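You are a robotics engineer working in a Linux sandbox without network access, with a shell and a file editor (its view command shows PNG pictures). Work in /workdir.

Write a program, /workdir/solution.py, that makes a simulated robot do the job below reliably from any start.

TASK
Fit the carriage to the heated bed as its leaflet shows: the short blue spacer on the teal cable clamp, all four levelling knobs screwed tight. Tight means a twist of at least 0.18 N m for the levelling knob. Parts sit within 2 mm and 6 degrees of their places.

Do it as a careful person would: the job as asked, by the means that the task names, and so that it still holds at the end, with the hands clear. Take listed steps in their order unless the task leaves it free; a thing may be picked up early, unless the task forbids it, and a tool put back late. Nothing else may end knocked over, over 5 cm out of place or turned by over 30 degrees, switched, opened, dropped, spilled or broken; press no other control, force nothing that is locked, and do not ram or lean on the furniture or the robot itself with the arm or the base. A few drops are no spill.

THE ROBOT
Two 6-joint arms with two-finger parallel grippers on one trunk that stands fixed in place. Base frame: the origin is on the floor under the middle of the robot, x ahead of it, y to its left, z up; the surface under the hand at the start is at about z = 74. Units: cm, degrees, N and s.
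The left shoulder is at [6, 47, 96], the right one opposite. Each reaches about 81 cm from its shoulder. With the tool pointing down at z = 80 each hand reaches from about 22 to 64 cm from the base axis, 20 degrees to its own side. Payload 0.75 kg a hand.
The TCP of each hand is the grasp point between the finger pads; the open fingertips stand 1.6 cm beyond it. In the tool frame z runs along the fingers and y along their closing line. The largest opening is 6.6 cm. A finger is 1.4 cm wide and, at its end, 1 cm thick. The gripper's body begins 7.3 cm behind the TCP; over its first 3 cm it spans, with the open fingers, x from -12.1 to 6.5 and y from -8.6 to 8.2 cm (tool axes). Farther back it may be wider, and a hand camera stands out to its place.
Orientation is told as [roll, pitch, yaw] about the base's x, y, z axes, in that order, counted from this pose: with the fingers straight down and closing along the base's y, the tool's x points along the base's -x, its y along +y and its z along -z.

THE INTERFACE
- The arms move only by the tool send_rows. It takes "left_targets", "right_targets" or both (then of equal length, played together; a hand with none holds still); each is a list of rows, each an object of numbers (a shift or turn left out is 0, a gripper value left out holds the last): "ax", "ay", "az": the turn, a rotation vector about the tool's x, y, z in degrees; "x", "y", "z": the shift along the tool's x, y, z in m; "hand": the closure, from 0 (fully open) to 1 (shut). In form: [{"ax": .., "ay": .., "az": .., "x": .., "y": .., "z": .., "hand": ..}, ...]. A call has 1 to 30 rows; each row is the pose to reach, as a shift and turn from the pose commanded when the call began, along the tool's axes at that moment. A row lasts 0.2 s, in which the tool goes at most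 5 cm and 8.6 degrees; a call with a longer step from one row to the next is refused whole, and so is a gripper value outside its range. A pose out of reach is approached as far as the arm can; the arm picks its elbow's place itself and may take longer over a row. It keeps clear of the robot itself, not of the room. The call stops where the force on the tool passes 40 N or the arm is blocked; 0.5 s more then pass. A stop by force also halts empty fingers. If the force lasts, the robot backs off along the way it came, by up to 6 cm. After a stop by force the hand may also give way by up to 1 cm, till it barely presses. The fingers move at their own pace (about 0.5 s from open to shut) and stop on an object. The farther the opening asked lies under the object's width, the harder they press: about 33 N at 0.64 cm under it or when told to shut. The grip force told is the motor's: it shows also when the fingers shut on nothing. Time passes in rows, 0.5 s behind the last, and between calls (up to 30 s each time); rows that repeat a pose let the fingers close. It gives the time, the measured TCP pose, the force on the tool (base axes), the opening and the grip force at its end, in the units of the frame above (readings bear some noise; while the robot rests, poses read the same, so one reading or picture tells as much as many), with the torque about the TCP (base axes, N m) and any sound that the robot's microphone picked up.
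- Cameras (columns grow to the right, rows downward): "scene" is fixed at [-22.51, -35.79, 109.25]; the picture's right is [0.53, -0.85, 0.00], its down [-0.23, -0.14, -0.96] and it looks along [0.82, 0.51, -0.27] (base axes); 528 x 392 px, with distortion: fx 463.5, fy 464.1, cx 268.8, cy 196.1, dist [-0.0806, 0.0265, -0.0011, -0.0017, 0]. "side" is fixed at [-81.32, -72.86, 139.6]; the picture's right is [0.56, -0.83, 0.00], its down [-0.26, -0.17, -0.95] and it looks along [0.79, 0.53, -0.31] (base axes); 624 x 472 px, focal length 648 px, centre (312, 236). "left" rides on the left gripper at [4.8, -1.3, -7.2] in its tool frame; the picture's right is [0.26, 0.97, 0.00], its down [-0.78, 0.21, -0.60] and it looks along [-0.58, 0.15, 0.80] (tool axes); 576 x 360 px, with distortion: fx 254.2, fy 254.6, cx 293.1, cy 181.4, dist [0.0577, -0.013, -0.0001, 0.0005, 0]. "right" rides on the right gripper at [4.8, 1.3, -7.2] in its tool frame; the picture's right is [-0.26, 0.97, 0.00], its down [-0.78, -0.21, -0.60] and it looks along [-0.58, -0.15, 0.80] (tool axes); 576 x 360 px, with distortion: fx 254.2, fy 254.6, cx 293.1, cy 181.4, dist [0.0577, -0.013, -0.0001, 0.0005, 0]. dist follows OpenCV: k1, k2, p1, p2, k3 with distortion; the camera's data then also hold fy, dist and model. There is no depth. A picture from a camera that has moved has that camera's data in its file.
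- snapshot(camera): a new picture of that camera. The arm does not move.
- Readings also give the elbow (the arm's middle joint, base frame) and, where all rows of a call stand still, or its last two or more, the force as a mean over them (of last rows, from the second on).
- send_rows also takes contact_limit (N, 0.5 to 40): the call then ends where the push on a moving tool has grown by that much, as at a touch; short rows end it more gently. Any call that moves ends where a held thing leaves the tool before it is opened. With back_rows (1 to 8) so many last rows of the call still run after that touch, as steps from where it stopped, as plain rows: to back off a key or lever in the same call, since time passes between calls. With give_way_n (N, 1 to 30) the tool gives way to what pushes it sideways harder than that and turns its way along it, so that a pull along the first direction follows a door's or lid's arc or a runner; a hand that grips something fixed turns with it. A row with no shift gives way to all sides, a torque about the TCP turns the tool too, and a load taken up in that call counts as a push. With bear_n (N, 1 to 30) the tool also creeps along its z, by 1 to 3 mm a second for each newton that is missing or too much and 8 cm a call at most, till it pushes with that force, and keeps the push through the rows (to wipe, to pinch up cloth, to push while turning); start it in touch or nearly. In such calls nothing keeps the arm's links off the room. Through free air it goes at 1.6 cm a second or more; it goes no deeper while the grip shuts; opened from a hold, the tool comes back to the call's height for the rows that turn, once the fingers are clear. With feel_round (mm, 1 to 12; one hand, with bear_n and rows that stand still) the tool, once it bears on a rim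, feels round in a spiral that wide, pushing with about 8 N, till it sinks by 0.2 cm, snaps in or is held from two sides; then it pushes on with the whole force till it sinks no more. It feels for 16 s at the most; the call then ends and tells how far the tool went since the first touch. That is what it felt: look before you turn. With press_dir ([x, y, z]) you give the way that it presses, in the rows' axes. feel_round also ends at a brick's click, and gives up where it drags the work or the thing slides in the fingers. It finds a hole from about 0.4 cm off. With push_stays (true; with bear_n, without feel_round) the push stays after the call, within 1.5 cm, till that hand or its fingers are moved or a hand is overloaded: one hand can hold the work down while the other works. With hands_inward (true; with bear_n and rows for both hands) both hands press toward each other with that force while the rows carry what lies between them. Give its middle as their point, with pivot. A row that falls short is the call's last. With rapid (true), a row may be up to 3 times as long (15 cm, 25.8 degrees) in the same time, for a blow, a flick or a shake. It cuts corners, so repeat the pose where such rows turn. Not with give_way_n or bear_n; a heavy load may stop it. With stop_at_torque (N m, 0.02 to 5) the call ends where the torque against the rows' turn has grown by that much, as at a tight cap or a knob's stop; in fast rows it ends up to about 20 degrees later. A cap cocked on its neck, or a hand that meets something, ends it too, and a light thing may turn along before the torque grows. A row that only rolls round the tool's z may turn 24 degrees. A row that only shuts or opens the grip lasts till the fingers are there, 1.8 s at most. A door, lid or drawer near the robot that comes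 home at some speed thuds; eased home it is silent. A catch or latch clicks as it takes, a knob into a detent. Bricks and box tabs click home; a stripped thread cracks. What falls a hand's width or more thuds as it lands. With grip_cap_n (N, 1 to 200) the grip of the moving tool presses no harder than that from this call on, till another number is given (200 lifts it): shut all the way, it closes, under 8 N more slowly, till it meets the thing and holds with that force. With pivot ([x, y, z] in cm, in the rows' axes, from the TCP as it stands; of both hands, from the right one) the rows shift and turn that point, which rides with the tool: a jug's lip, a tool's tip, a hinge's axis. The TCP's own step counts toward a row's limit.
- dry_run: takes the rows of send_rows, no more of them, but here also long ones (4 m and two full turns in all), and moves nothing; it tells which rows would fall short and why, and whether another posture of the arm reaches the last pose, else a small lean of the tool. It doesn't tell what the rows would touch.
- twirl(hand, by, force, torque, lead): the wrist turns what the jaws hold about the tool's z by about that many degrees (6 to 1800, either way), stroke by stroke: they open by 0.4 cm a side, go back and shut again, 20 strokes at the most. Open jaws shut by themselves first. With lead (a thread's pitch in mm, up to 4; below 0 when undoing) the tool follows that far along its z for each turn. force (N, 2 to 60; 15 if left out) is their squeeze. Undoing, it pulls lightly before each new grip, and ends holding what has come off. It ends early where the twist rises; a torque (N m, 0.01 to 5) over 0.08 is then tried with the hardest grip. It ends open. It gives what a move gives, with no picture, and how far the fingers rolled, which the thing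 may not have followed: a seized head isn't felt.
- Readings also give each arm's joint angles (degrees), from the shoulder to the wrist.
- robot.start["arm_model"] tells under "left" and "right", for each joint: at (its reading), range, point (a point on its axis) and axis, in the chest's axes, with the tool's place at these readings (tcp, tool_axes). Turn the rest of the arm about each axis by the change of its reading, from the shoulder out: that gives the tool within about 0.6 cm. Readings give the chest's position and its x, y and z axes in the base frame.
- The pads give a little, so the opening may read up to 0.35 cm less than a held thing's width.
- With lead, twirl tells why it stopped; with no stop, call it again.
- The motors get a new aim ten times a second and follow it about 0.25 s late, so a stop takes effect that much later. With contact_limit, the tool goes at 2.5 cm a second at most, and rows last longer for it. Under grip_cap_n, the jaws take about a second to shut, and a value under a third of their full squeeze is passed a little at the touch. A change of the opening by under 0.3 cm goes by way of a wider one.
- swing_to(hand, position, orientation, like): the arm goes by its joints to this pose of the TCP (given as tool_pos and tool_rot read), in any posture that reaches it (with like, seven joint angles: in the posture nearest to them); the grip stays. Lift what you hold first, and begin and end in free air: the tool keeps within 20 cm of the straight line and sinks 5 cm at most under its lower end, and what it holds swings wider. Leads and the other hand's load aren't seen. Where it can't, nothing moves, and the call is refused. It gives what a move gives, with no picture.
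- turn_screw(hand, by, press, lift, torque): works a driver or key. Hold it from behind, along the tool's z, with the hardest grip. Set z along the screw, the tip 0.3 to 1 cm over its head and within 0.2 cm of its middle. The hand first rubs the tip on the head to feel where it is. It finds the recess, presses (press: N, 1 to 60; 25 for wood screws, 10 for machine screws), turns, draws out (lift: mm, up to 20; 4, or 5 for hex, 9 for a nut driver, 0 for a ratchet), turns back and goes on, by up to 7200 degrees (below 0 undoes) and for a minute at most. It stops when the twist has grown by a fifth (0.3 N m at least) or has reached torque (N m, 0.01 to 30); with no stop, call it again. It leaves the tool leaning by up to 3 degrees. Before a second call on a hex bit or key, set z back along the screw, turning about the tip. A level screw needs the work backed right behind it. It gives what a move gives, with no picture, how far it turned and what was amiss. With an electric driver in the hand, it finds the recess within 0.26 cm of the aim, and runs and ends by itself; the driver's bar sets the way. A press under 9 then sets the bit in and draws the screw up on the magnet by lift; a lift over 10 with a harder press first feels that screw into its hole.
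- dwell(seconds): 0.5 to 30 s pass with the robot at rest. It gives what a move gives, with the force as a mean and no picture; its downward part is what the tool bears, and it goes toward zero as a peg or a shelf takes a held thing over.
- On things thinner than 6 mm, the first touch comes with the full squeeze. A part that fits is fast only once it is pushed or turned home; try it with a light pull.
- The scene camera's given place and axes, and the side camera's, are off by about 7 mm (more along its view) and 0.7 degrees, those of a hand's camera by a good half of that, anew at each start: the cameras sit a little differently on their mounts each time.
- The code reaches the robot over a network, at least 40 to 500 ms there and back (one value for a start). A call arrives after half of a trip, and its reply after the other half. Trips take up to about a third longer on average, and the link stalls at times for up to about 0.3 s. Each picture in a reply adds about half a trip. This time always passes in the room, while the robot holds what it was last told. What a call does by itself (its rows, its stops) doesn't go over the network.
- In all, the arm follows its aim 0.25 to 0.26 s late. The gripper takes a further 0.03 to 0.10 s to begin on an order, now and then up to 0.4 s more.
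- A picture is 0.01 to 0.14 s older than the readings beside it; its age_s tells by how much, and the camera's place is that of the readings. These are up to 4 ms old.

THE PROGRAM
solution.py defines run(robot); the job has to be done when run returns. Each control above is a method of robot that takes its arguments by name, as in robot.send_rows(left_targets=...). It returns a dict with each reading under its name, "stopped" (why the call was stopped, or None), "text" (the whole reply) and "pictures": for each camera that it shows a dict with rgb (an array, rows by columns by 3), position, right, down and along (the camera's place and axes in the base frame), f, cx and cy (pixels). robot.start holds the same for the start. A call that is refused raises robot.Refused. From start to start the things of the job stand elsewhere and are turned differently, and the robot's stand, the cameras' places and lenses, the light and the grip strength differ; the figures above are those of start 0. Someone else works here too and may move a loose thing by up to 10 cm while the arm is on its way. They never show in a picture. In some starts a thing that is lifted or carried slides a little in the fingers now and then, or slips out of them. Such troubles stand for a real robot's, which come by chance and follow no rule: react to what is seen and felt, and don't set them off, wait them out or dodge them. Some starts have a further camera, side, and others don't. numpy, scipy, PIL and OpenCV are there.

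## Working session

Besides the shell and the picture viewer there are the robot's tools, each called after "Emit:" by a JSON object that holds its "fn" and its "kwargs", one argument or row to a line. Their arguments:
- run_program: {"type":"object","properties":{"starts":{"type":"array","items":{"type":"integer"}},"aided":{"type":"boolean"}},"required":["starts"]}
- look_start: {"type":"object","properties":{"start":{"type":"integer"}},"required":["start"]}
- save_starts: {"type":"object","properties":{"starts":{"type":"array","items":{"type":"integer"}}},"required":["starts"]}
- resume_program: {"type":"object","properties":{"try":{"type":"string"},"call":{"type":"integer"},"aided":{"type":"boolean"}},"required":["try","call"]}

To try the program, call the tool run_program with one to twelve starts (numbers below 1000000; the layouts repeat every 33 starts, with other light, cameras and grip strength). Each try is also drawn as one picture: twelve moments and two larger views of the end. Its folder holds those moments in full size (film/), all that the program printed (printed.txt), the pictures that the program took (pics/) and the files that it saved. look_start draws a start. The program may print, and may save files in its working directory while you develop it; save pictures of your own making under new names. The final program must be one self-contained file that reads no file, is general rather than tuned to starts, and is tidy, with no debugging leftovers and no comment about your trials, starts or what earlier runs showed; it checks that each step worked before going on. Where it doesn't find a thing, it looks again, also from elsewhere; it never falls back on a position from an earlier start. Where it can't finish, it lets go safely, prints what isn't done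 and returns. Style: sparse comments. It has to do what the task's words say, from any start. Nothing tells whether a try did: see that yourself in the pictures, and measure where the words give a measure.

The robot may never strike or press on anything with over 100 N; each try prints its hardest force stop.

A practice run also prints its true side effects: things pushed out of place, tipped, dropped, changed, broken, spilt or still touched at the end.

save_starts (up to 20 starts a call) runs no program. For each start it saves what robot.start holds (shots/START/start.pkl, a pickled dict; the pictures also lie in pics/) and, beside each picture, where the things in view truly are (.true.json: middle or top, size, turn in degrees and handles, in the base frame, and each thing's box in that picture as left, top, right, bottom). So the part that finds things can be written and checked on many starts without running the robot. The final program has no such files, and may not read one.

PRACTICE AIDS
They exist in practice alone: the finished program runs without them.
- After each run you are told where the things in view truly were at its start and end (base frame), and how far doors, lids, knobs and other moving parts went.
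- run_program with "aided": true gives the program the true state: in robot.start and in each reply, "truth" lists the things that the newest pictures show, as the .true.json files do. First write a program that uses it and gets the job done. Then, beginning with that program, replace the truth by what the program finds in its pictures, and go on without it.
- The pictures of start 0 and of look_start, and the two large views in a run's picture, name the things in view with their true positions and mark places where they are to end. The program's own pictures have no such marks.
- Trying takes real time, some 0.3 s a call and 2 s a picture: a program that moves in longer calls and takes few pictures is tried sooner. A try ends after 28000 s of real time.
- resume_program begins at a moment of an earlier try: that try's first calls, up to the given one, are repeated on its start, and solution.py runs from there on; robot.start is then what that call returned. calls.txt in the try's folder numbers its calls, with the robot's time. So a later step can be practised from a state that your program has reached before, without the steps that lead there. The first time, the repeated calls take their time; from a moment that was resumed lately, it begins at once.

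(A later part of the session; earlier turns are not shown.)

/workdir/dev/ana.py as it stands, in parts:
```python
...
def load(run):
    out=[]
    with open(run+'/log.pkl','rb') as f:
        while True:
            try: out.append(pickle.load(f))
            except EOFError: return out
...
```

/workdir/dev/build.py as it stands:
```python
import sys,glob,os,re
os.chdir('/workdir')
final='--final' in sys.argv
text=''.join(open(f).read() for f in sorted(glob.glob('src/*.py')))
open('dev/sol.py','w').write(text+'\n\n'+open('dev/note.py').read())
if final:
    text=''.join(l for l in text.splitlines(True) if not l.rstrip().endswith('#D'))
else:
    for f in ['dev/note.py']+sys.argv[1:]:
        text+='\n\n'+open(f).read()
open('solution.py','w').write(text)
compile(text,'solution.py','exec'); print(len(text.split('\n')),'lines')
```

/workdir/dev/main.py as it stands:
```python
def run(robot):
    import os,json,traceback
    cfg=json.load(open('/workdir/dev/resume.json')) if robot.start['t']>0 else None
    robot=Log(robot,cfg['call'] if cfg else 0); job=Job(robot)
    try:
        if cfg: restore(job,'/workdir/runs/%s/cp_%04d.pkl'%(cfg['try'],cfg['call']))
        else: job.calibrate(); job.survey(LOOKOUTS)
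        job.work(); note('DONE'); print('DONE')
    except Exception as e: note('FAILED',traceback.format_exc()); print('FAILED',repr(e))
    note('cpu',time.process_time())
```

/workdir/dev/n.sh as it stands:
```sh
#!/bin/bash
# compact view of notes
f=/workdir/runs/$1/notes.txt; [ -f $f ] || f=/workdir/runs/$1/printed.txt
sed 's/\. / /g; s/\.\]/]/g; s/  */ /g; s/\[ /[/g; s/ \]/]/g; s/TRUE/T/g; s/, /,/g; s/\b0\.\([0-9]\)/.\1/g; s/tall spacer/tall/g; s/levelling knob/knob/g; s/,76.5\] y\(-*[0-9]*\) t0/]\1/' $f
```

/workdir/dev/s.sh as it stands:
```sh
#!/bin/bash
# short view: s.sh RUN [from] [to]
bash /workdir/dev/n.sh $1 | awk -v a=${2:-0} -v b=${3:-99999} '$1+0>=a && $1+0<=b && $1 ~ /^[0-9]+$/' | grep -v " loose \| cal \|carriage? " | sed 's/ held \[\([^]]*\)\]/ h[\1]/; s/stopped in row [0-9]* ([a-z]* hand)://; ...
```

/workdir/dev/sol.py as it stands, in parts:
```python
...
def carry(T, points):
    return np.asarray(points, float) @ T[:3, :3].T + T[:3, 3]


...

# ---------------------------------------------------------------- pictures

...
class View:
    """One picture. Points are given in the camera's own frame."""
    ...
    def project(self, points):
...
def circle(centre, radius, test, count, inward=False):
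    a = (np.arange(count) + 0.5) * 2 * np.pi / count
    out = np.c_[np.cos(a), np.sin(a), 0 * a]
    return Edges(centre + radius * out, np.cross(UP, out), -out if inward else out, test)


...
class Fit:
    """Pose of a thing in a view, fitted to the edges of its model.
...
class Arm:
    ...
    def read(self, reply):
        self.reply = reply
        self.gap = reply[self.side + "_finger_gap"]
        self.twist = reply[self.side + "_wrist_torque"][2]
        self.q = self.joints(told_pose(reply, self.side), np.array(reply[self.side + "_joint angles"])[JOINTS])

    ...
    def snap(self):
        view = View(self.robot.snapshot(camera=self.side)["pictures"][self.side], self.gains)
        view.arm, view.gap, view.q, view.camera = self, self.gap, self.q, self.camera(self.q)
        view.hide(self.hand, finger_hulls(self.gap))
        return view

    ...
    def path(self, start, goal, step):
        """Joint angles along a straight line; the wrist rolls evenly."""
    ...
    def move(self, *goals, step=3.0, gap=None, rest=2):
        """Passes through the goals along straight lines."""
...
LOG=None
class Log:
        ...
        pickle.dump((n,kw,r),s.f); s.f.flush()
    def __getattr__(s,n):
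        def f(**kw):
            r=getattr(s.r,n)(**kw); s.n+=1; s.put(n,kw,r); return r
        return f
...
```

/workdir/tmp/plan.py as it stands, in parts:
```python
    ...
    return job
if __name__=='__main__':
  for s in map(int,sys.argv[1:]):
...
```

```bash
cd /workdir; for r in 0 25; do echo == $r; W=170 bash dev/s.sh 020_start$r 36 | grep -v " offset\| at \|hover\| firm \|CHECKPOINT\|destination\|stroke \|picked\|inspect\|confirm True [ts]" | sed 's/F\[[^]]*\] T\[[^]]*\] //; s/<.*>//' | cut -c1-135 | head -75; done
```

```text
== 0
 41 99 plan tall 1.61 left 
 63 152 TROUBLE the tall is no longer there
 72 172 plan tall 6.78 left 
 100 239 plan tall 8.53 left 
 125 290 confirm False tall [-.06 .05 .1] .58 43 .72 T [52.5,-1.6,76.2] T [46.9,5.5]-90
 132 307 plan short spacer 2.27 left 
 136 321 TROUBLE the short spacer is no longer there
 147 348 plan short spacer 2.31 left 
 173 405 plan carriage 8.23 right 
 189 450 STOPPED gap4.40 ['the right tool went since the first touch: [-.08,-.16,-1.14]',' it sank and bears again,or is held from two 
 194 455 confirm True carriage [.03 -.03 .07] .14 176 .98 T [46.5,5.4,78.2] T [46.9,5.4]-89
 200 472 plan knob 1.58 left 
 238 598 STOPPED gap3.70 [' the torque grew by the amount asked']
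 250 613 confirm False knob [.13 .19 -.06] .30 99 .95 T [40.6,12.6,78.2] T [46.6,5.1]-93
 253 622 confirm True knob [.02 .12 0] 1.52 101 .97 T [40.6,12.6,78.2] T [46.6,5.1]-93
 253 622 slide [-1.83 2.27 0] left 
 263 645 slid [.19 .18 -.01] T [45.0,7.6]-92
 268 658 plan knob 1.49 left 
 289 716 STOPPED gap3.75 ['the left tool went since the first touch: [.01,.03,-.16]',' it sank and bears again,or is held from two side
 294 727 TROUBLE the knob left the fingers
 301 742 confirm True knob [0 0 0] .00 0 .00 T [38.9,15.0,78.2] T [45.1,7.6]-92
 303 746 confirm True knob [0 0 0] .00 0 .00 T [38.9,15.0,78.2] T [45.1,7.6]-92
 305 751 confirm True knob [0 0 0] .00 0 .00 T [38.9,15.0,78.2] T [45.1,7.6]-92
 308 758 confirm True knob [0 0 0] .00 0 .00 T [38.9,15.0,78.2] T [45.1,7.6]-92
 314 775 plan knob 1.58 left 
 333 830 STOPPED gap3.72 ['the left tool went since the first touch: [-.07,.08,-.01]',' it sank and bears again,or is held from two sid
 343 851 TROUBLE the knob left the fingers
 350 866 confirm True knob [.21 -.41 .19] 2.12 10 .18 T [55.0,11.5,76.1] y-87 t161 T [45.1,7.6]-91
 352 869 confirm True knob [.14 -.45 .43] 2.00 9 .09 T [55.0,11.5,76.1] y-87 t161 T [45.1,7.6]-91
 354 874 confirm True knob [0 0 0] .00 0 .00 T [55.0,11.5,76.1] y-87 t161 T [45.1,7.6]-91
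 357 882 confirm True knob [.07 .09 -.04] .31 1 .01 T [55.0,11.5,76.1] y-87 t161 T [45.1,7.6]-91
 363 898 plan knob inf None None
 363 898 TROUBLE there is no way to take hold of a knob
 373 919 plan knob inf None None
 373 919 TROUBLE there is no way to take hold of a knob
 383 941 plan knob inf None None
 383 941 TROUBLE there is no way to take hold of a knob
 393 963 plan knob inf None None
 393 963 TROUBLE there is no way to take hold of a knob
 393 963 FAILED Traceback (most recent call last):
 393 963 cpu 64.41
== 25
 41 94 plan tall 1.81 left 
 63 146 STOPPED gap1.44 ['the left tool went since the first touch: [-.06,.02,-2.68]',' it sank and bears again,or is held from two sid
 64 146 sight first 31 .94
 64 146 TROUBLE the bed isn't to be seen
 87 201 plan tall 1.81 left 
 110 246 TROUBLE the tall is no longer there
 120 266 plan tall 3.83 left 
 150 327 plan tall 8.86 left 
 156 348 TROUBLE the tall wasn't caught (.00 cm)
 169 383 TROUBLE what looked like a tall isn't one
 179 405 plan tall 27.20 left 
 202 457 plan tall 2.46 right 
 218 498 STOPPED gap1.41 ['the right tool went since the first touch: [-.06,-.09,-2.73]',' it sank and bears again,or is held from two 
 229 518 plan short spacer 1.94 left 
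 256 576 plan carriage 3.25 right 
 278 617 confirm True carriage [0 -.03 .04] .28 170 .99 T [41.5,.4,78.2] T [42.0,.4]-90
 284 634 plan knob 15.87 left 
 296 665 sight first 101 .66
 296 665 TROUBLE the bed isn't to be seen
 310 702 plan knob 1.79 left 
 347 816 STOPPED gap3.72 [' the torque grew by the amount asked']
 360 830 confirm True knob [.03 -.02 .1] .83 101 .97 T [35.8,7.5,78.2] T [42.1,.3]-90
 365 842 plan knob 3.44 left 
 387 909 reset [.01 -.09 .16 -.01 -.16 -.09] gap3.75 
 393 918 sight first 6 .09
 397 925 sight first 20 .30
 401 933 TROUBLE the knob couldn't be brought over its place
 411 956 confirm True knob [0 0 0] .00 0 .00 T [35.9,9.3,78.2] T [42.7,2.5]-87
 413 959 confirm True knob [0 0 0] .00 0 .00 T [35.9,9.3,78.2] T [42.7,2.5]-87
 415 964 confirm True knob [0 0 0] .00 0 .00 T [35.9,9.3,78.2] T [42.7,2.5]-87
 418 971 confirm True knob [0 0 0] .00 0 .00 T [35.9,9.3,78.2] T [42.7,2.5]-87
 424 987 plan knob 1.61 left 
 465 1112 STOPPED gap3.71 [' the torque grew by the amount asked']
 477 1125 confirm True knob [.08 -.13 .05] .58 101 .97 T [48.3,9.5,78.2] T [42.6,2.3]-91
 482 1137 plan knob 16.39 left 
 511 1213 plan knob 5.78 right 
 653 1390 FAILED Traceback (most recent call last):
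 653 1390 cpu 82.08
```

```bash
cd /workdir; for r in 2 10; do echo == $r; W=170 bash dev/s.sh 020_start$r 36 | grep -v " offset\| at \|hover\| firm \|CHECKPOINT\|destination\|stroke \|picked\|inspect" | sed 's/F\[[^]]*\] T\[[^]]*\] //; s/<.*>//' | cut -c1-120 | head -60; done
```

```text
== 2
 41 90 plan tall 2.13 left 
 57 142 reset [.02 0 -.02 -.11 .06 .07] gap1.45 
 62 147 confirm True tall [-.05 -.08 .33] .50 59 .84 T [45.5,8.1,76.2] T [51.8,.8]-91
 65 156 confirm True tall [-.03 .03 .03] .26 61 .87 T [45.5,8.1,76.2] T [51.8,.8]-91
 70 170 plan tall 10.02 left 
 94 221 confirm True tall [-.04 -.04 .24] 1.34 51 .73 T [45.3,-6.3,76.2] T [51.8,.8]-91
 99 233 TROUBLE the tall is no longer there
 108 251 plan tall 19.50 left 
 130 305 plan tall 10.27 right 
 152 357 plan tall 10.29 right 
 174 408 plan tall 10.31 right 
 192 463 STOPPED gap1.44 ['the right tool went since the first touch: [-.12,-.13,-2.77]',' it sank and bears again,or is
 197 468 confirm True tall [.09 -.1 .13] .63 38 .73 T [57.4,-6.4,76.2] T [51.8,.9]-91
 202 481 plan short spacer 26.48 right 
 224 531 plan short spacer 7.41 left 
 240 568 STOPPED gap1.46 ['the left tool went since the first touch: [-.05,.02,-2.05]',' it sank and bears again,or is h
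 245 573 confirm True short spacer [.03 .01 .01] 1.37 35 .56 T [57.6,8.0]6 T [51.9,.8,76.5]
 251 590 plan carriage 18.79 right 
 265 624 sight first 37 .67
 270 640 STOPPED gap4.37 ['the right tool went since the first touch: [-.08,-.6,-1.09]',' it sank and bears again,or is 
 271 640 sight first 20 .43
 274 646 sight first 33 .53
 282 675 reset [-.01 .01 -.01 .03 .05 -.12] gap4.38 
 290 688 sight first 48 .68
 290 688 TROUBLE the bed isn't to be seen
 300 711 confirm False carriage [.18 .01 .06] 1.46 29 .15 T [53.2,-25.5,76.8] y12 t6 T [51.9,.9]-91
 302 714 confirm False carriage [.08 -.02 .03] 1.10 31 .16 T [53.2,-25.5,76.8] y12 t6 T [51.9,.9]-91
 304 717 confirm False carriage [.15 .07 .05] 2.12 16 .09 T [53.2,-25.5,76.8] y12 t6 T [51.9,.9]-91
 306 722 confirm False carriage [-.07 -.39 -.25] 3.05 68 .30 T [53.2,-25.5,76.8] y12 t6 T [51.9,.9]-91
 311 733 plan carriage inf None None
 311 733 TROUBLE there is no way to take hold of a carriage
 321 754 plan carriage inf None None
 321 754 TROUBLE there is no way to take hold of a carriage
 331 775 plan carriage inf None None
 331 775 TROUBLE there is no way to take hold of a carriage
 341 796 plan carriage inf None None
 341 796 TROUBLE there is no way to take hold of a carriage
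 351 816 plan carriage inf None None
 351 816 TROUBLE there is no way to take hold of a carriage
 351 816 FAILED Traceback (most recent call last):
 351 816 cpu 56.25
== 10
 41 91 plan tall 1.31 left 
 57 128 STOPPED gap1.46 ['the left tool went since the first touch: [-.02,.01,-1.05]',' it sank and bears again,or is he
 62 132 confirm True tall [-.04 .03 .12] .44 57 .81 T [35.5,3.3,76.2] T [41.9,10.5]-90
 68 151 plan tall 1.55 left 
 86 199 sight first 49 .62
 86 199 TROUBLE the bed isn't to be seen
 96 224 confirm True tall [0 0 0] .00 0 .00 T [35.5,3.4,76.2] T [41.9,10.5]-90
 98 228 confirm True tall [0 0 0] .00 0 .00 T [35.5,3.4,76.2] T [41.9,10.5]-90
 100 232 confirm True tall [0 0 0] .00 0 .00 T [35.5,3.4,76.2] T [41.9,10.5]-90
 103 240 confirm True tall [0 0 0] .00 0 .00 T [35.5,3.4,76.2] T [41.9,10.5]-90
 109 257 plan tall 1.55 left 
 129 308 STOPPED gap1.50 ['the left tool went since the first touch: [-.01,-.01,-2.69]',' it sank and bears again,or is 
 134 313 confirm True tall [.03 -.08 .29] .54 56 .80 T [35.5,17.8,76.2] T [41.9,10.5]-90
 137 322 confirm True tall [.01 .07 .08] .51 61 .87 T [35.5,17.8,76.2] T [41.9,10.5]-90
 141 333 plan tall 31.09 left 
 165 391 plan tall 2.76 left 
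 176 421 sight first 30 .53
 176 421 TROUBLE the bed isn't to be seen
 187 447 confirm True tall [0 0 0] .00 0 .00 T [35.5,3.4,76.2] T [41.9,10.5]-90
 189 450 confirm True tall [0 0 0] .00 0 .00 T [35.5,3.4,76.2] T [41.9,10.5]-90
 191 455 confirm True tall [0 0 0] .00 0 .00 T [35.5,3.4,76.2] T [41.9,10.5]-90
 194 462 confirm True tall [0 0 0] .00 0 .00 T [35.5,3.4,76.2] T [41.9,10.5]-90
 200 477 plan tall 2.76 left 
 212 511 sight first 31 .54
 212 511 TROUBLE the bed isn't to be seen
 223 537 confirm True tall [0 0 0] .00 0 .00 T [35.5,3.4,76.2] T [41.9,10.5]-90
 225 541 confirm True tall [0 0 0] .00 0 .00 T [35.5,3.4,76.2] T [41.9,10.5]-90
 227 546 confirm True tall [0 0 0] .00 0 .00 T [35.5,3.4,76.2] T [41.9,10.5]-90
 230 553 confirm True tall [0 0 0] .00 0 .00 T [35.5,3.4,76.2] T [41.9,10.5]-90
 236 568 plan tall 2.77 left 
 247 597 sight first 27 .47
 247 597 TROUBLE the bed isn't to be seen
 258 623 confirm True tall [0 0 0] .00 0 .00 T [35.5,3.4,76.2] T [41.9,10.5]-90
 260 626 confirm True tall [0 0 0] .00 0 .00 T [35.5,3.4,76.2] T [41.9,10.5]-90
 262 631 confirm True tall [0 0 0] .00 0 .00 T [35.5,3.4,76.2] T [41.9,10.5]-90
 265 638 confirm True tall [0 0 0] .00 0 .00 T [35.5,3.4,76.2] T [41.9,10.5]-90
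 271 653 plan tall 2.77 left 
 282 683 sight first 31 .55
 282 683 TROUBLE the bed isn't to be seen
 293 709 confirm True tall [0 0 0] .00 0 .00 T [35.5,3.4,76.2] T [41.9,10.5]-90
 295 712 confirm True tall [0 0 0] .00 0 .00 T [35.5,3.4,76.2] T [41.9,10.5]-90
 297 717 confirm True tall [0 0 0] .00 0 .00 T [35.5,3.4,76.2] T [41.9,10.5]-90
 300 724 confirm True tall [0 0 0] .00 0 .00 T [35.5,3.4,76.2] T [41.9,10.5]-90
 306 739 plan tall 2.77 left 
 317 769 sight first 30 .53
 317 769 TROUBLE the bed isn't to be seen
 328 794 confirm True tall [0 0 0] .00 0 .00 T [35.5,3.4,76.2] T [41.9,10.5]-90
 330 798 confirm True tall [0 0 0] .00 0 .00 T [35.5,3.4,76.2] T [41.9,10.5]-90
 332 803 confirm True tall [0 0 0] .00 0 .00 T [35.5,3.4,76.2] T [41.9,10.5]-90
 335 810 confirm True tall [0 0 0] .00 0 .00 T [35.5,3.4,76.2] T [41.9,10.5]-90
 341 825 plan tall 2.77 left 
 352 855 sight first 38 .58
 354 859 sight first 36 .58
 362 871 confirm False tall [-.03 -0 .13] .63 41 .59 T [47.4,3.3,76.2] y113 t180 T [41.9,10.5]-90
 364 874 confirm True tall [-.06 -.04 .09] .51 43 .61 T [47.4,3.3,76.2] y113 t180 T [41.9,10.5]-90
 369 886 plan short spacer 1.30 left 
 379 910 sight first 60 .65
 379 910 TROUBLE the bed isn't to be seen
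 388 930 confirm True short spacer [0 0 0] .00 0 .00 T [26.3,29.2,74.6] T [41.9,10.5]-90
 390 933 confirm True short spacer [0 0 0] .00 0 .00 T [26.3,29.2,74.6] T [41.9,10.5]-90
```

```bash
cd /workdir; cat >> dev/note.py <<'E'
def spy(Fit):
    plain=Fit.__init__
    def init(s,view,frame,model,guess,doubt,reaches):
        plain(s,view,frame,model,guess,doubt,reaches)
        if LOG is None: return
        if not hasattr(LOG,'fits'): LOG.fits=open('fits.pkl','wb')
        f=sys._getframe(1); who=[]
        while f and len(who)<7: who.append(f.f_code.co_name); f=f.f_back
        import zlib
        pickle.dump(dict(n=LOG.n,who=who,name=getattr(getattr(model,'__self__',None),'name',getattr(model,'__qualname__','')),frame=frame,guess=guess,doubt=doubt,reaches=reaches,pose=s.pose,hits=s.hits,share=s.share,
           marks=[np.float32(m) for m in s.marks],mask=zlib.compress(np.packbits(view.free>0).tobytes()),gains=view.arm.gains,hand=view.arm.hand,camera=view.camera,gap=view.gap,side=view.arm.side),LOG.fits); LOG.fits.flush()
    Fit.__init__=init
spy(Fit)
E
sed -i 's/^    def __getattr__(s,n):$/    def __getattr__(s,n):\n        if n=="fits": raise AttributeError(n)/' dev/note.py
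cat > dev/rerun.py <<'E'
import sys,os,pickle,tempfile,shutil
sys.path.insert(0,'/workdir/dev')
from ana import load
run='/workdir/runs/'+sys.argv[1]; L=load(run); src=open(run+'/solution.py').read()
note=open('/workdir/dev/note.py').read()
src=src.replace('    def __getattr__(s,n):\n','    def __getattr__(s,n):\n        if n=="fits": raise AttributeError(n)\n')+'\n'+note[note.index('def spy'):]
class R:
    Refused=Exception; start=L[0][2]; i=0
    def __getattr__(s,n):
        def f(**kw):
            R.i+=1; assert L[R.i][0]==n,(R.i,n); return L[R.i][2]
        return f
d=tempfile.mkdtemp(); os.chdir(d); g={'__name__':'x'}; exec(compile(src,'old','exec'),g)
g['Log'].put=lambda s,n,kw,r: (setattr(s,'t',r.get('t',s.t)))
g['run'](R()); print(R.i,len(L)); shutil.move(d+'/fits.pkl',run+'/fits.pkl'); shutil.rmtree(d)
E
cat > dev/fits.py <<'E'
import sys,zlib,types; sys.path.insert(0,'/workdir/dev')
from sol import *
from ana import load
class Run:
    def __init__(s,name):
        s.name=name; L=load('/workdir/runs/'+name); s.F=[]
        f=open('/workdir/runs/%s/fits.pkl'%name,'rb')
        while 1:
            try: s.F.append(pickle.load(f))
            except EOFError: break
        first=int(open('/workdir/runs/%s/notes.txt'%name).read().split()[0]) if L[0][2]['t']>0 else 0
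        s.pics={i+first:r['pictures'][kw['camera']] for i,(n,kw,r) in enumerate(L) if n=='snapshot'}
        s.truth={i+first:r.get('truth') for i,(n,kw,r) in enumerate(L) if n=='snapshot'}
    def at(s,n,who=None): return [f for f in s.F if f['n']==n and (who is None or who in f['who'])]
    def view(s,f):
        v=View(s.pics[f['n']],f['gains']); v.free=np.float32(np.unpackbits(np.frombuffer(zlib.decompress(f['mask']),np.uint8)).reshape(360,576))
        v.camera=f['camera']; v.gap=f['gap']; v.arm=types.SimpleNamespace(hand=f['hand'],gains=f['gains'],side=f['side']); return v
def draw(v,T,marks,text='',scale=2,crop=None,gamma=0.75):
    im=np.uint8(255*(np.clip(v.rgb,0,255)/255)**gamma)[:,:,::-1]; im=cv2.resize(im,None,fx=scale,fy=scale,interpolation=cv2.INTER_CUBIC).copy()
    m=cv2.resize(np.uint8(v.free),None,fx=scale,fy=scale,interpolation=0); cv2.drawContours(im,cv2.findContours(m,cv2.RETR_LIST,1)[0],-1,(0,255,255),1)
    pts,found,normal,good=marks
    if len(pts):
      uv=v.project(carry(T,pts)); e=np.abs(((found-uv)*normal).sum(1))
      for u,g,x in zip(uv,good,e): cv2.circle(im,tuple(np.int32((u+.5)*scale)),2,(0,255,0) if g and x<1 else (255,0,255) if g else (255,80,0),-1)
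    if crop:
        x,y=np.int32(v.project(T[:3,3])*scale); r=crop*scale; im=cv2.copyMakeBorder(im,r,r,r,r,0)[y:y+2*r,x:x+2*r].copy()
    cv2.putText(im,text,(5,24),0,.8,(255,255,255),2); return im
def sheet(ims,cols,out,scale=1):
    ims=ims+[ims[0]*0]*(-len(ims)%cols); im=np.vstack([np.hstack(ims[i:i+cols]) for i in range(0,len(ims),cols)])
    cv2.imwrite('/workdir/tmp/'+out,cv2.resize(im,None,fx=scale,fy=scale,interpolation=cv2.INTER_AREA))
if __name__=='__main__':
    who=sys.argv[1]; ims=[]
    for a in sys.argv[2:]:
        name,ns=a.split(':'); R=Run(name)
        for n in map(int,ns.split(',')):
            fs=R.at(n,who); f=fs[0] if who=='refine' else max(fs,key=lambda f:f['share'])
            ims.append(draw(R.view(f),f['frame']@f['pose'],f['marks'],'%s %d %d %.2f'%(name[4:],n,f['hits'],f['share']),*((2,None) if who=='refine' else (4,60))))
    sheet(ims,*((2,'fits.png',.7) if who=='refine' else (3,'fits.png',1)))
E
python3 dev/build.py dev/main.py; (for r in 1 25 7; do OMP_NUM_THREADS=1 python3 dev/rerun.py 020_start$r; done) & (for r in 10 0 2; do OMP_NUM_THREADS=1 python3 dev/rerun.py 020_start$r; done); wait; python3 dev/fits.py refine 020_start10:86,176,379 020_start25:296 020_start2:265,290
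```

```text
1878 lines
FAILED Trouble("the bed isn't to be seen")
535 536
FAILED Trouble("the heated bed wasn't found")
641 642
FAILED Trouble('there is no way to take hold of a levelling knob')
393 394
FAILED IndexError('list index out of range')
654 654
FAILED Trouble('there is no way to take hold of a carriage')
351 352
FAILED Trouble("a pose is out of the left arm's reach")
115 116
```

View /workdir/tmp/fits.png

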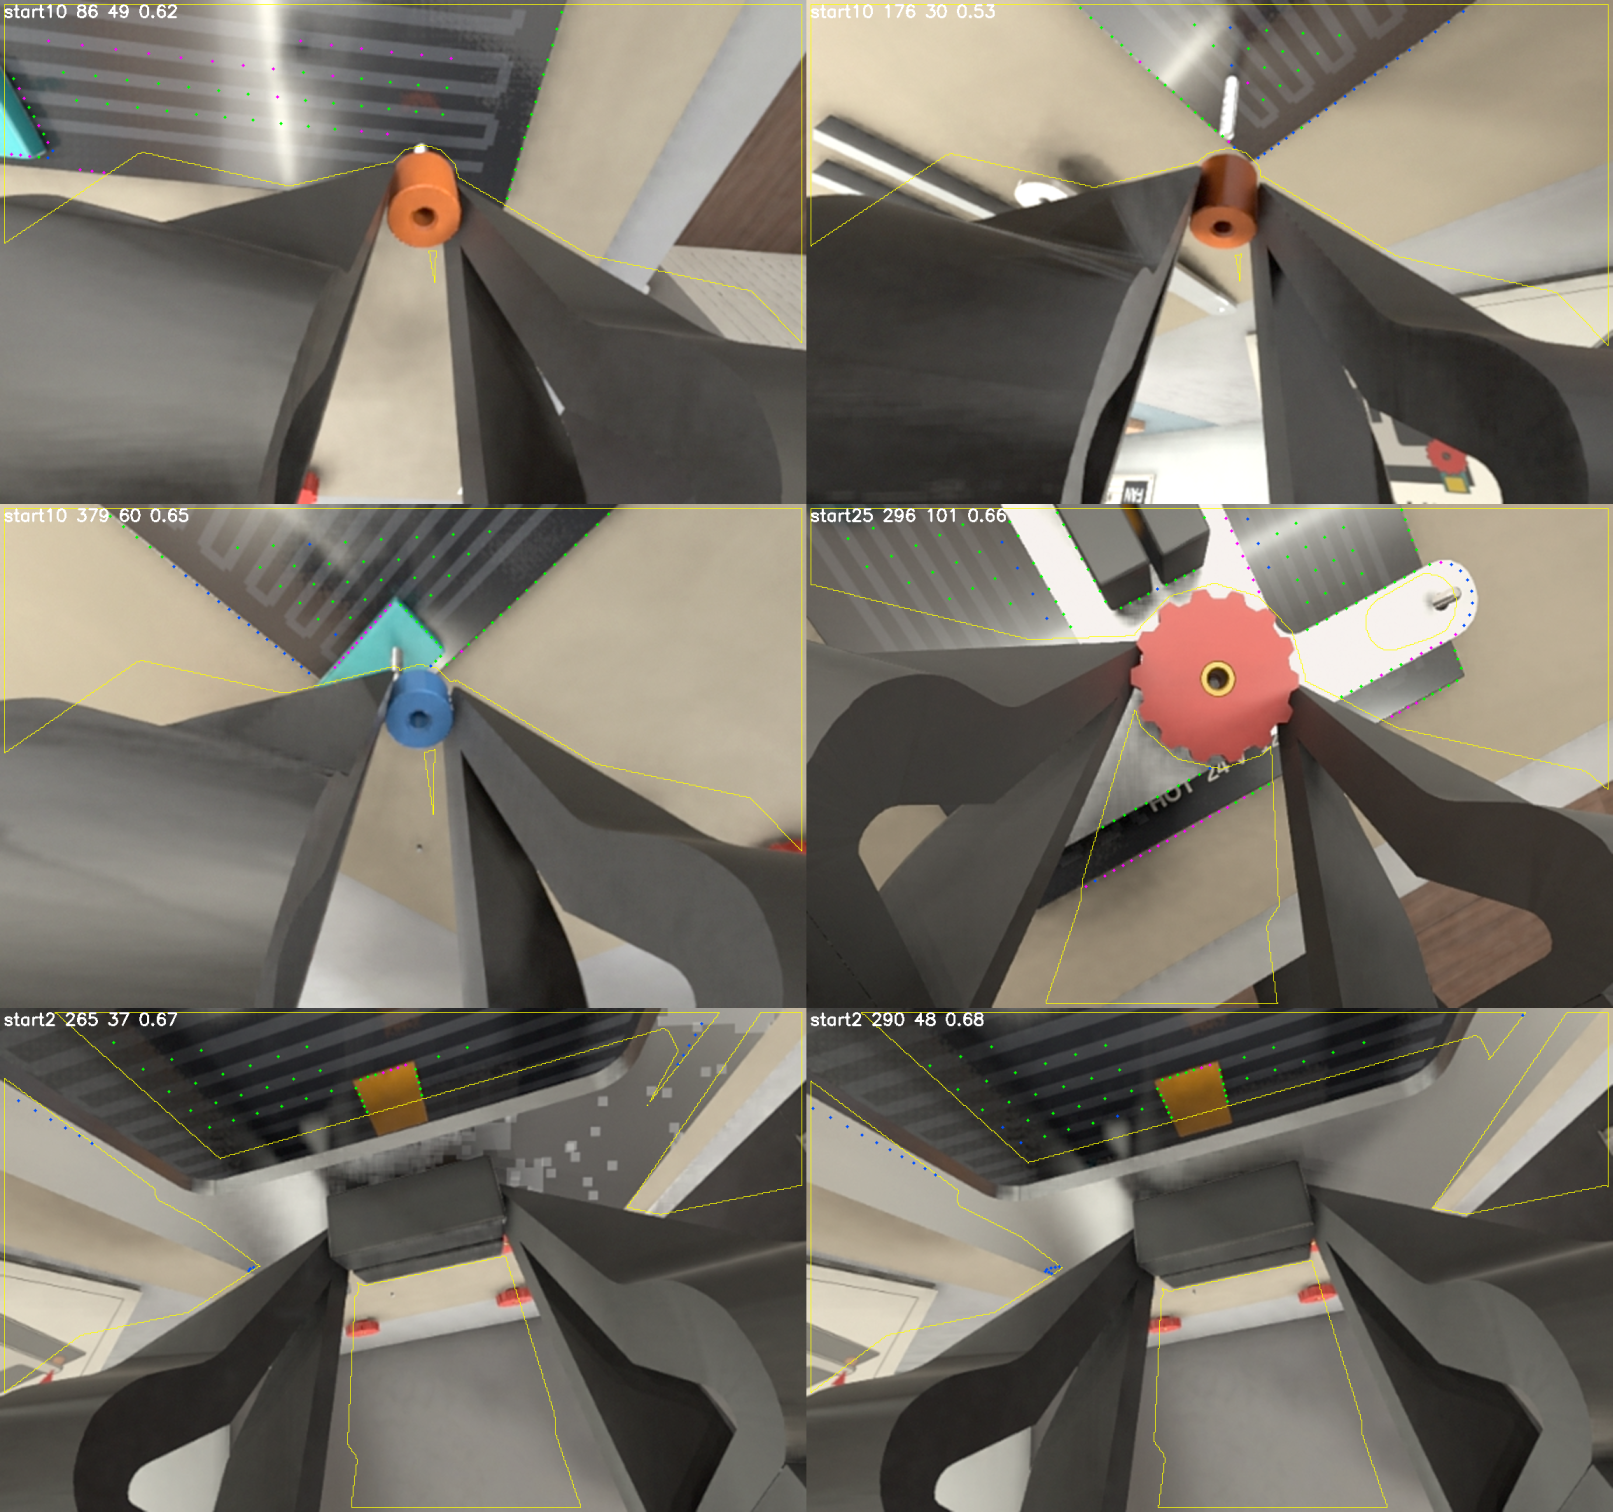

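```bash
cd /workdir; f(){ W=400 bash dev/s.sh $1 $2 $3 | grep "offset\|STOPPED\|reset\|stroke\|sight\|TROUBLE" | sed 's/ h\[\([^]]*\)\] \([-0-9.]*\) [0-9]* [0-9.]* bed/ h[\1] \2 bed/; s/T\[[^]]*\] gap/gap/; s/the left tool went since the first touch//; s/it sank and bears again,or is held from two sides.*/SANK/' | cut -c1-165; echo; }; f 020_start1 303 317; f 020_start1 350 372; f 020_start1 458 481; f 020_start0 208 220;  f 020_start0 280 294; f 020_start0 324 343; f 020_start25 320 330; f 020_start25 376 401; f 020_start25 436 448
```

```text
 305 725 offset [.06 -.04 .52] .08 h[.14 .01 1.13] 1.02 bed 84 .79 F [2.4 -2.9 2.5] T [35.7,7.9,79.3] y127 t2 T [42.0,.6]-90
 307 728 offset [-.01 -.13 -.07] .13 h[.17 0 1.09] .88 bed 78 .78 F [.6 -.3 14.7] T [35.6,7.8,78.7] T [42.0,.6]-90
 309 747 reset [.02 .1 -.17 -.03 .21 .03] F[-1.3,2.8,4.9] gap3.78 
 310 747 sight first 64 .65
 310 747 offset [-.02 -.13 .04] .13 h[.18 -.01 .9] .62 bed 76 .75 F [-1.3 2.8 4.9] T [35.7,8.2,78.7] y124 t2 T [42.0,.9]-91
 313 752 offset [-.06 .27 .22] .28 h[.17 -0 .91] .54 bed 66 .82 F [-2.1 4.4 16.9] T [35.6,8.6,78.9] y123 t1 T [41.9,1.0]-91
 315 756 offset [-.1 .2 .22] .22 h[.16 -0 .92] .18 bed 74 .86 F [-1.7 2.6 17.9] T [35.5,8.5,78.9] y124 t1 T [41.9,1.0]-91
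 317 761 sight first 8 .10
 317 761 TROUBLE the bed isn't to be seen

 352 852 offset [-.1 .09 .2] .13 h[.21 -.01 .81] 1.14 bed 72 .88 F [1 -1 3.4] T [36.1,9.2,79.0] y125 t3 T [42.2,1.5]-93
 354 856 offset [-.02 -.01 .3] .02 h[.21 -.01 .81] 1.13 bed 74 .87 F [2.2 -2.1 3.1] T [36.2,9.1,79.1] y125 t3 T [42.2,1.5]-93
 356 859 offset [0 -.07 -.11] .07 h[.23 0 .83] .07 bed 74 .88 F [2 -1.6 14] T [36.1,9.1,78.7] T [42.1,1.5]-93
 357 876 STOPPED F[-3.7,5.0,-1.9] gap3.68 [': [-.11,.35,-.16]',' SANK
 358 876 offset [.03 -.07 -.09] .07 h[.25 .01 .66] -1.23 bed 74 .86 F [-3.7 5 -1.9] T [36.0,9.4,78.7] T [42.0,1.9]-93
 361 882 sight first 41 .40
 361 882 offset [.44 -.75 1.39] .87 h[.24 .01 .66] -4.90 bed 93 .87 F [2 -1.6 3] T [36.4,9.1,80.1] y124 t5 T [42.0,2.2]-94
 363 886 offset [.11 -.09 .73] .14 h[.24 .01 .67] -5.18 bed 87 .97 F [2.4 -1.8 3.7] T [36.1,9.7,79.5] y123 t6 T [42.0,2.2]-94
 365 890 offset [.13 -.04 .74] .13 h[.24 .01 .66] -5.03 bed 83 .93 F [1.5 -2.3 3.2] T [36.1,9.8,79.4] y123 t6 T [42.0,2.2]-94
 367 894 offset [.02 -.06 -.05] .06 h[.23 .01 .64] -3.97 bed 66 .79 F [-.3 1.6 12.8] T [36.1,9.8,78.7] y123 t4 T [42.0,2.2]-94
 369 912 reset [-.03 .05 -.08 .08 .11 .03] F[-.4,-.1,7.4] gap3.68 
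 370 912 offset [-.04 -.04 -.15] .06 h[.26 0 .53] -.46 bed 64 .81 F [-.4 -.1 7.4] T [35.8,10.0,78.7] T [41.8,2.5]-93
 372 918 STOPPED F[.3,.5,.6] gap3.68 [' the torque grew by the amount asked']
 372 918 stroke 236.94 -.05 [-.31 .09 .94] F[.3,.5,.6] gap3.68 [' the torque grew by the amount asked'] T [35.7,10.2,78.6] T [41.7,2.6]-93

 459 1146 offset [-.21 .17 .47] .26 h[.03 .02 .93] .10 bed 76 .84 F [3.5 -1.9 2.9] T [47.8,9.3,79.2] y105 t1 T [41.9,2.3]-94
 461 1150 offset [-.18 .16 .23] .24 h[.02 .02 .94] -.09 bed 78 .87 F [-.4 .6 2.1] T [47.8,9.3,78.9] y105 t2 T [41.9,2.3]-94
 463 1154 offset [-.15 -0 .19] .15 h[.03 .02 .93] .07 bed 80 .87 F [-.6 1.1 2.1] T [47.9,9.2,78.9] y105 t2 T [41.9,2.3]-94
 465 1157 offset [-.04 -.07 -.02] .08 h[0 .02 .97] .54 bed 81 .89 F [2 -.8 12.5] T [47.9,9.2,78.7] T [41.9,2.4]-94
 467 1176 reset [0 .09 -.2 .02 .21 -.01] F[.4,.2,6.6] gap3.68 
 468 1176 offset [-.06 -.07 .01] .09 h[.01 .02 .8] .86 bed 74 .82 F [.4 .2 6.6] T [47.6,9.4,78.7] T [41.7,2.5]-93
 471 1182 sight first 7 .09
 471 1182 offset [-.05 -.07 -.02] .09 h[-.01 .02 .84] 2.12 bed 70 .84 F [1.2 4.4 13.4] T [47.9,10.3,78.7] T [42.2,3.3]-91
 473 1186 sight first 17 .21
 473 1186 offset [-.05 -.07 -.02] .08 h[-.01 .02 .83] 1.74 bed 73 .84 F [6 -.4 16.4] T [48.1,11.2,78.7] T [42.5,4.0]-90
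 475 1190 sight first 29 .36
 475 1190 offset [-.06 -.07 -0] .09 h[-.01 .01 .83] 1.28 bed 74 .83 F [-.3 6.4 11.6] T [48.2,11.7,78.7] T [42.7,4.5]-89
 477 1194 offset [-.08 .01 -0] .08 h[-.02 .01 .85] .77 bed 76 .85 F [3.8 1.9 10.1] T [48.1,12.0,78.7] T [42.8,4.6]-88
 479 1198 sight first 14 .16
 479 1198 offset [-.05 -.08 -0] .09 h[-.02 .01 .85] 1.32 bed 76 .85 F [.2 4.2 13.2] T [48.0,12.4,78.7] T [42.7,4.9]-87
 481 1203 offset [-.15 -.09 .01] .18 h[-.03 .01 .84] .82 bed 71 .78 F [5.6 -2.5 11.3] T [47.9,12.3,78.7] T [42.6,4.8]-87
 481 1203 TROUBLE the knob couldn't be brought over its place

 212 505 offset [.12 .2 .31] .23 h[.1 .03 1.07] .25 bed 73 .97 F [2.4 -.6 2.8] T [40.6,12.8,79.2] y75 t4 T [46.9,5.4]-89
 214 509 offset [.08 .16 .44] .18 h[.09 .03 1.07] .18 bed 73 .97 F [.8 -1.4 2.4] T [40.5,12.7,79.3] y75 t4 T [46.9,5.4]-89
 216 513 offset [.15 -.01 .47] .15 h[.09 .03 1.07] .17 bed 73 .97 F [1.1 -.8 2.5] T [40.6,12.5,79.4] y75 t4 T [46.9,5.4]-89
 218 516 offset [-.07 -.08 -.2] .11 h[.18 .01 .97] .45 bed 62 .97 F [-1.9 2.2 10.5] T [40.5,12.4,78.7] T [47.0,5.3]-89
 220 522 stroke 283.63 .08 [-0 .15 1.46] F[1.1,.0,-1.7] gap3.71 T [40.6,12.6,78.7] T [47.0,5.4]-90

 282 698 offset [.12 .39 .42] .41 h[.24 .04 1.12] -.68 bed 48 .83 F [.6 -.7 3.1] T [50.9,15.0,79.3] y-147 t4 T [45.0,7.6]-92
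 284 702 offset [.09 .19 .45] .21 h[.24 .04 1.12] -.65 bed 50 .82 F [2.7 -1.3 3.3] T [50.9,14.8,79.3] y-147 t4 T [45.0,7.6]-92
 286 707 offset [.01 .09 .38] .09 h[.24 .04 1.12] -.71 bed 52 .84 F [1.8 -1.3 3] T [50.8,14.7,79.2] y-147 t4 T [45.0,7.6]-92
 288 710 offset [.01 -.02 -.11] .02 h[.25 .04 1.11] -.44 bed 53 .80 F [-4.5 3.5 10.2] T [50.8,14.6,78.7] y-147 t4 T [45.0,7.6]-91
 289 716 STOPPED F[-1.4,.5,2.3] gap3.75 [': [.01,.03,-.16]',' SANK
 290 716 offset [-.03 -.01 -.13] .03 h[.3 .02 .97] -.19 bed 53 .83 F [-1.4 .5 2.3] T [50.8,14.6,78.7] T [45.0,7.6]-92
 292 721 stroke 232.35 .03 [.4 .04 1.86] F[4.8,-3.2,-.2] gap3.76 T [51.5,14.6,79.0] y-21 t1 T [45.1,7.6]-92
 294 727 TROUBLE the knob left the fingers

 326 807 offset [.17 .05 .49] .18 h[.1 .02 1.16] .00 bed 56 .84 F [1 .4 1.8] T [51.1,14.6,79.3] T [45.1,7.5]-92
 328 811 offset [.15 .06 .52] .16 h[.11 .02 1.15] .19 bed 56 .84 F [2.2 -.7 2.8] T [51.1,14.6,79.3] y21 t1 T [45.1,7.5]-92
 330 815 offset [.07 .08 .46] .11 h[.11 .02 1.14] .40 bed 53 .80 F [.7 -.4 3.2] T [51.0,14.7,79.3] y20 t1 T [45.1,7.5]-92
 332 818 offset [-.04 -.02 -.12] .04 h[.13 .02 1.12] .14 bed 59 .88 F [4.4 -2.7 11] T [50.9,14.6,78.7] T [45.1,7.6]-92
 333 830 STOPPED F[-11.0,7.2,-2.0] gap3.72 [': [-.07,.08,-.01]',' SANK
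 334 830 offset [.17 -.02 -.05] .17 h[.07 .05 1.06] -1.22 bed 56 .80 F [-11 7.2 -2] T [50.9,14.6,79.0] y23 t1 T [45.1,7.6]-91
 337 836 offset [-.01 .06 .32] .06 h[.07 .05 1.06] -1.18 bed 57 .83 F [1.5 -.8 2] T [50.8,14.7,79.2] y23 t5 T [45.1,7.6]-91
 339 839 offset [.09 .06 -.19] .11 h[.03 .05 1.11] -2.02 bed 58 .84 F [-1 2.9 9.7] T [50.8,14.7,78.8] y23 t4 T [45.0,7.6]-91
 341 844 stroke 233.37 .02 [.21 -.04 1.7] F[3.1,-2.1,.7] gap3.70 T [51.2,14.7,78.9] y150 t4 T [45.0,7.6]-91
 343 851 TROUBLE the knob left the fingers

 322 730 offset [.07 .04 .51] .08 h[.15 -.02 1.12] .38 bed 49 .88 F [1.6 -1.8 3.4] T [35.6,7.7,79.3] y-110 t3 T [42.0,.4]-90
 324 733 offset [0 -.03 -.14] .03 h[.19 -.01 1.09] .86 bed 46 .92 F [-.9 4.4 13.7] T [35.5,7.7,78.7] T [41.9,.5]-90
 326 738 stroke 283.10 .03 [.03 .23 1.64] F[1.7,-2.3,-.1] gap3.76 T [35.7,7.8,78.7] T [42.0,.5]-91
 329 748 stroke 608.29 -.02 [.15 0 1.79] F[-1.9,1.9,-.3] gap3.76 T [35.6,7.7,78.6] T [42.0,.5]-90

 379 880 offset [-.04 -.05 .07] .06 h[.2 -.03 .74] 3.63 bed 70 .99 F [-8 8.4 1.1] T [47.7,7.5,78.9] y126 t4 T [42.1,.3]-90
 381 884 offset [.18 -.02 .34] .18 h[.2 -.03 .74] 3.72 bed 65 1.00 F [-3.7 4 2.5] T [48.0,7.6,79.1] y126 t5 T [42.1,.3]-90
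 383 888 offset [.04 .13 .44] .13 h[.2 -.03 .74] 3.73 bed 67 1.00 F [-3.7 2.8 2.2] T [47.8,7.7,79.2] y126 t5 T [42.1,.3]-90
 385 890 offset [0 -.09 -.02] .09 h[.25 -.03 .7] 1.70 bed 67 .97 F [3.8 -3 9.6] T [47.8,7.5,78.7] y126 t3 T [42.2,.4]-90
 387 909 reset [.01 -.09 .16 -.01 -.16 -.09] F[.5,.4,6.3] gap3.75 
 388 909 offset [.03 -.04 -.11] .05 h[.28 -.01 .49] .94 bed 62 .95 F [.5 .4 6.3] T [47.8,8.0,78.7] T [42.2,.7]-90
 391 914 offset [-.03 -.03 -.09] .04 h[.35 -.01 .48] 1.43 bed 61 1.00 F [-3.4 3 11.4] T [47.7,8.1,78.7] T [42.2,.8]-89
 393 918 sight first 6 .09
 393 918 offset [-.23 -.42 .13] .48 h[.35 -.01 .47] .95 bed 70 1.00 F [5.8 -4.5 14.7] T [47.7,8.0,78.9] y132 t1 T [42.4,1.1]-89
 395 922 offset [-.02 -.04 -.08] .04 h[.38 -.01 .47] 1.36 bed 62 1.00 F [8.6 -7.3 13.2] T [47.9,8.5,78.7] T [42.4,1.2]-89
 397 925 sight first 20 .30
 397 925 offset [-.4 -.95 -.19] 1.03 h[.37 -.01 .48] .77 bed 70 .97 F [2.9 -.9 4.6] T [47.7,8.4,78.6] T [42.7,2.0]-89
 399 929 offset [-.25 -.11 .13] .27 h[.38 -.01 .48] .82 bed 59 .91 F [-12.2 10.2 6.6] T [47.9,9.5,78.9] T [42.8,2.3]-88
 401 933 offset [-.03 -.04 0] .05 h[.38 -.02 .47] .94 bed 61 .98 F [2 -1.2 3.3] T [48.2,9.6,78.7] y135 t1 T [42.8,2.3]-88
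 401 933 TROUBLE the knob couldn't be brought over its place

 436 1016 offset [-.19 -.01 .28] .19 h[.16 -.01 1.06] .30 bed 58 1.00 F [-.6 .4 3.2] T [47.7,9.9,79.1] T [42.7,2.5]-87
 438 1020 offset [-.03 -.15 .43] .15 h[.16 -.01 1.06] .25 bed 59 1.00 F [1.7 -.7 2.6] T [47.9,9.8,79.2] y117 t1 T [42.7,2.5]-87
 440 1024 offset [-.01 .13 .33] .13 h[.16 -.01 1.06] .22 bed 56 .98 F [3.4 -2.7 2.5] T [47.9,10.1,79.2] y117 t1 T [42.7,2.5]-87
 442 1026 offset [-0 -.02 -.15] .02 h[.16 -.01 1.05] .65 bed 56 .98 F [-5.2 5.1 6.8] T [47.9,10.0,78.7] T [42.7,2.5]-87
 444 1031 stroke 243.73 .04 [.24 .25 1.55] F[-1.7,3.1,-.6] gap3.71 T [48.2,10.2,78.6] T [42.9,2.8]-88
 447 1042 stroke 568.84 .02 [.34 .14 1.62] F[-2.6,4.6,-.7] gap3.68 T [48.1,10.2,78.6] T [42.8,2.8]-88
```

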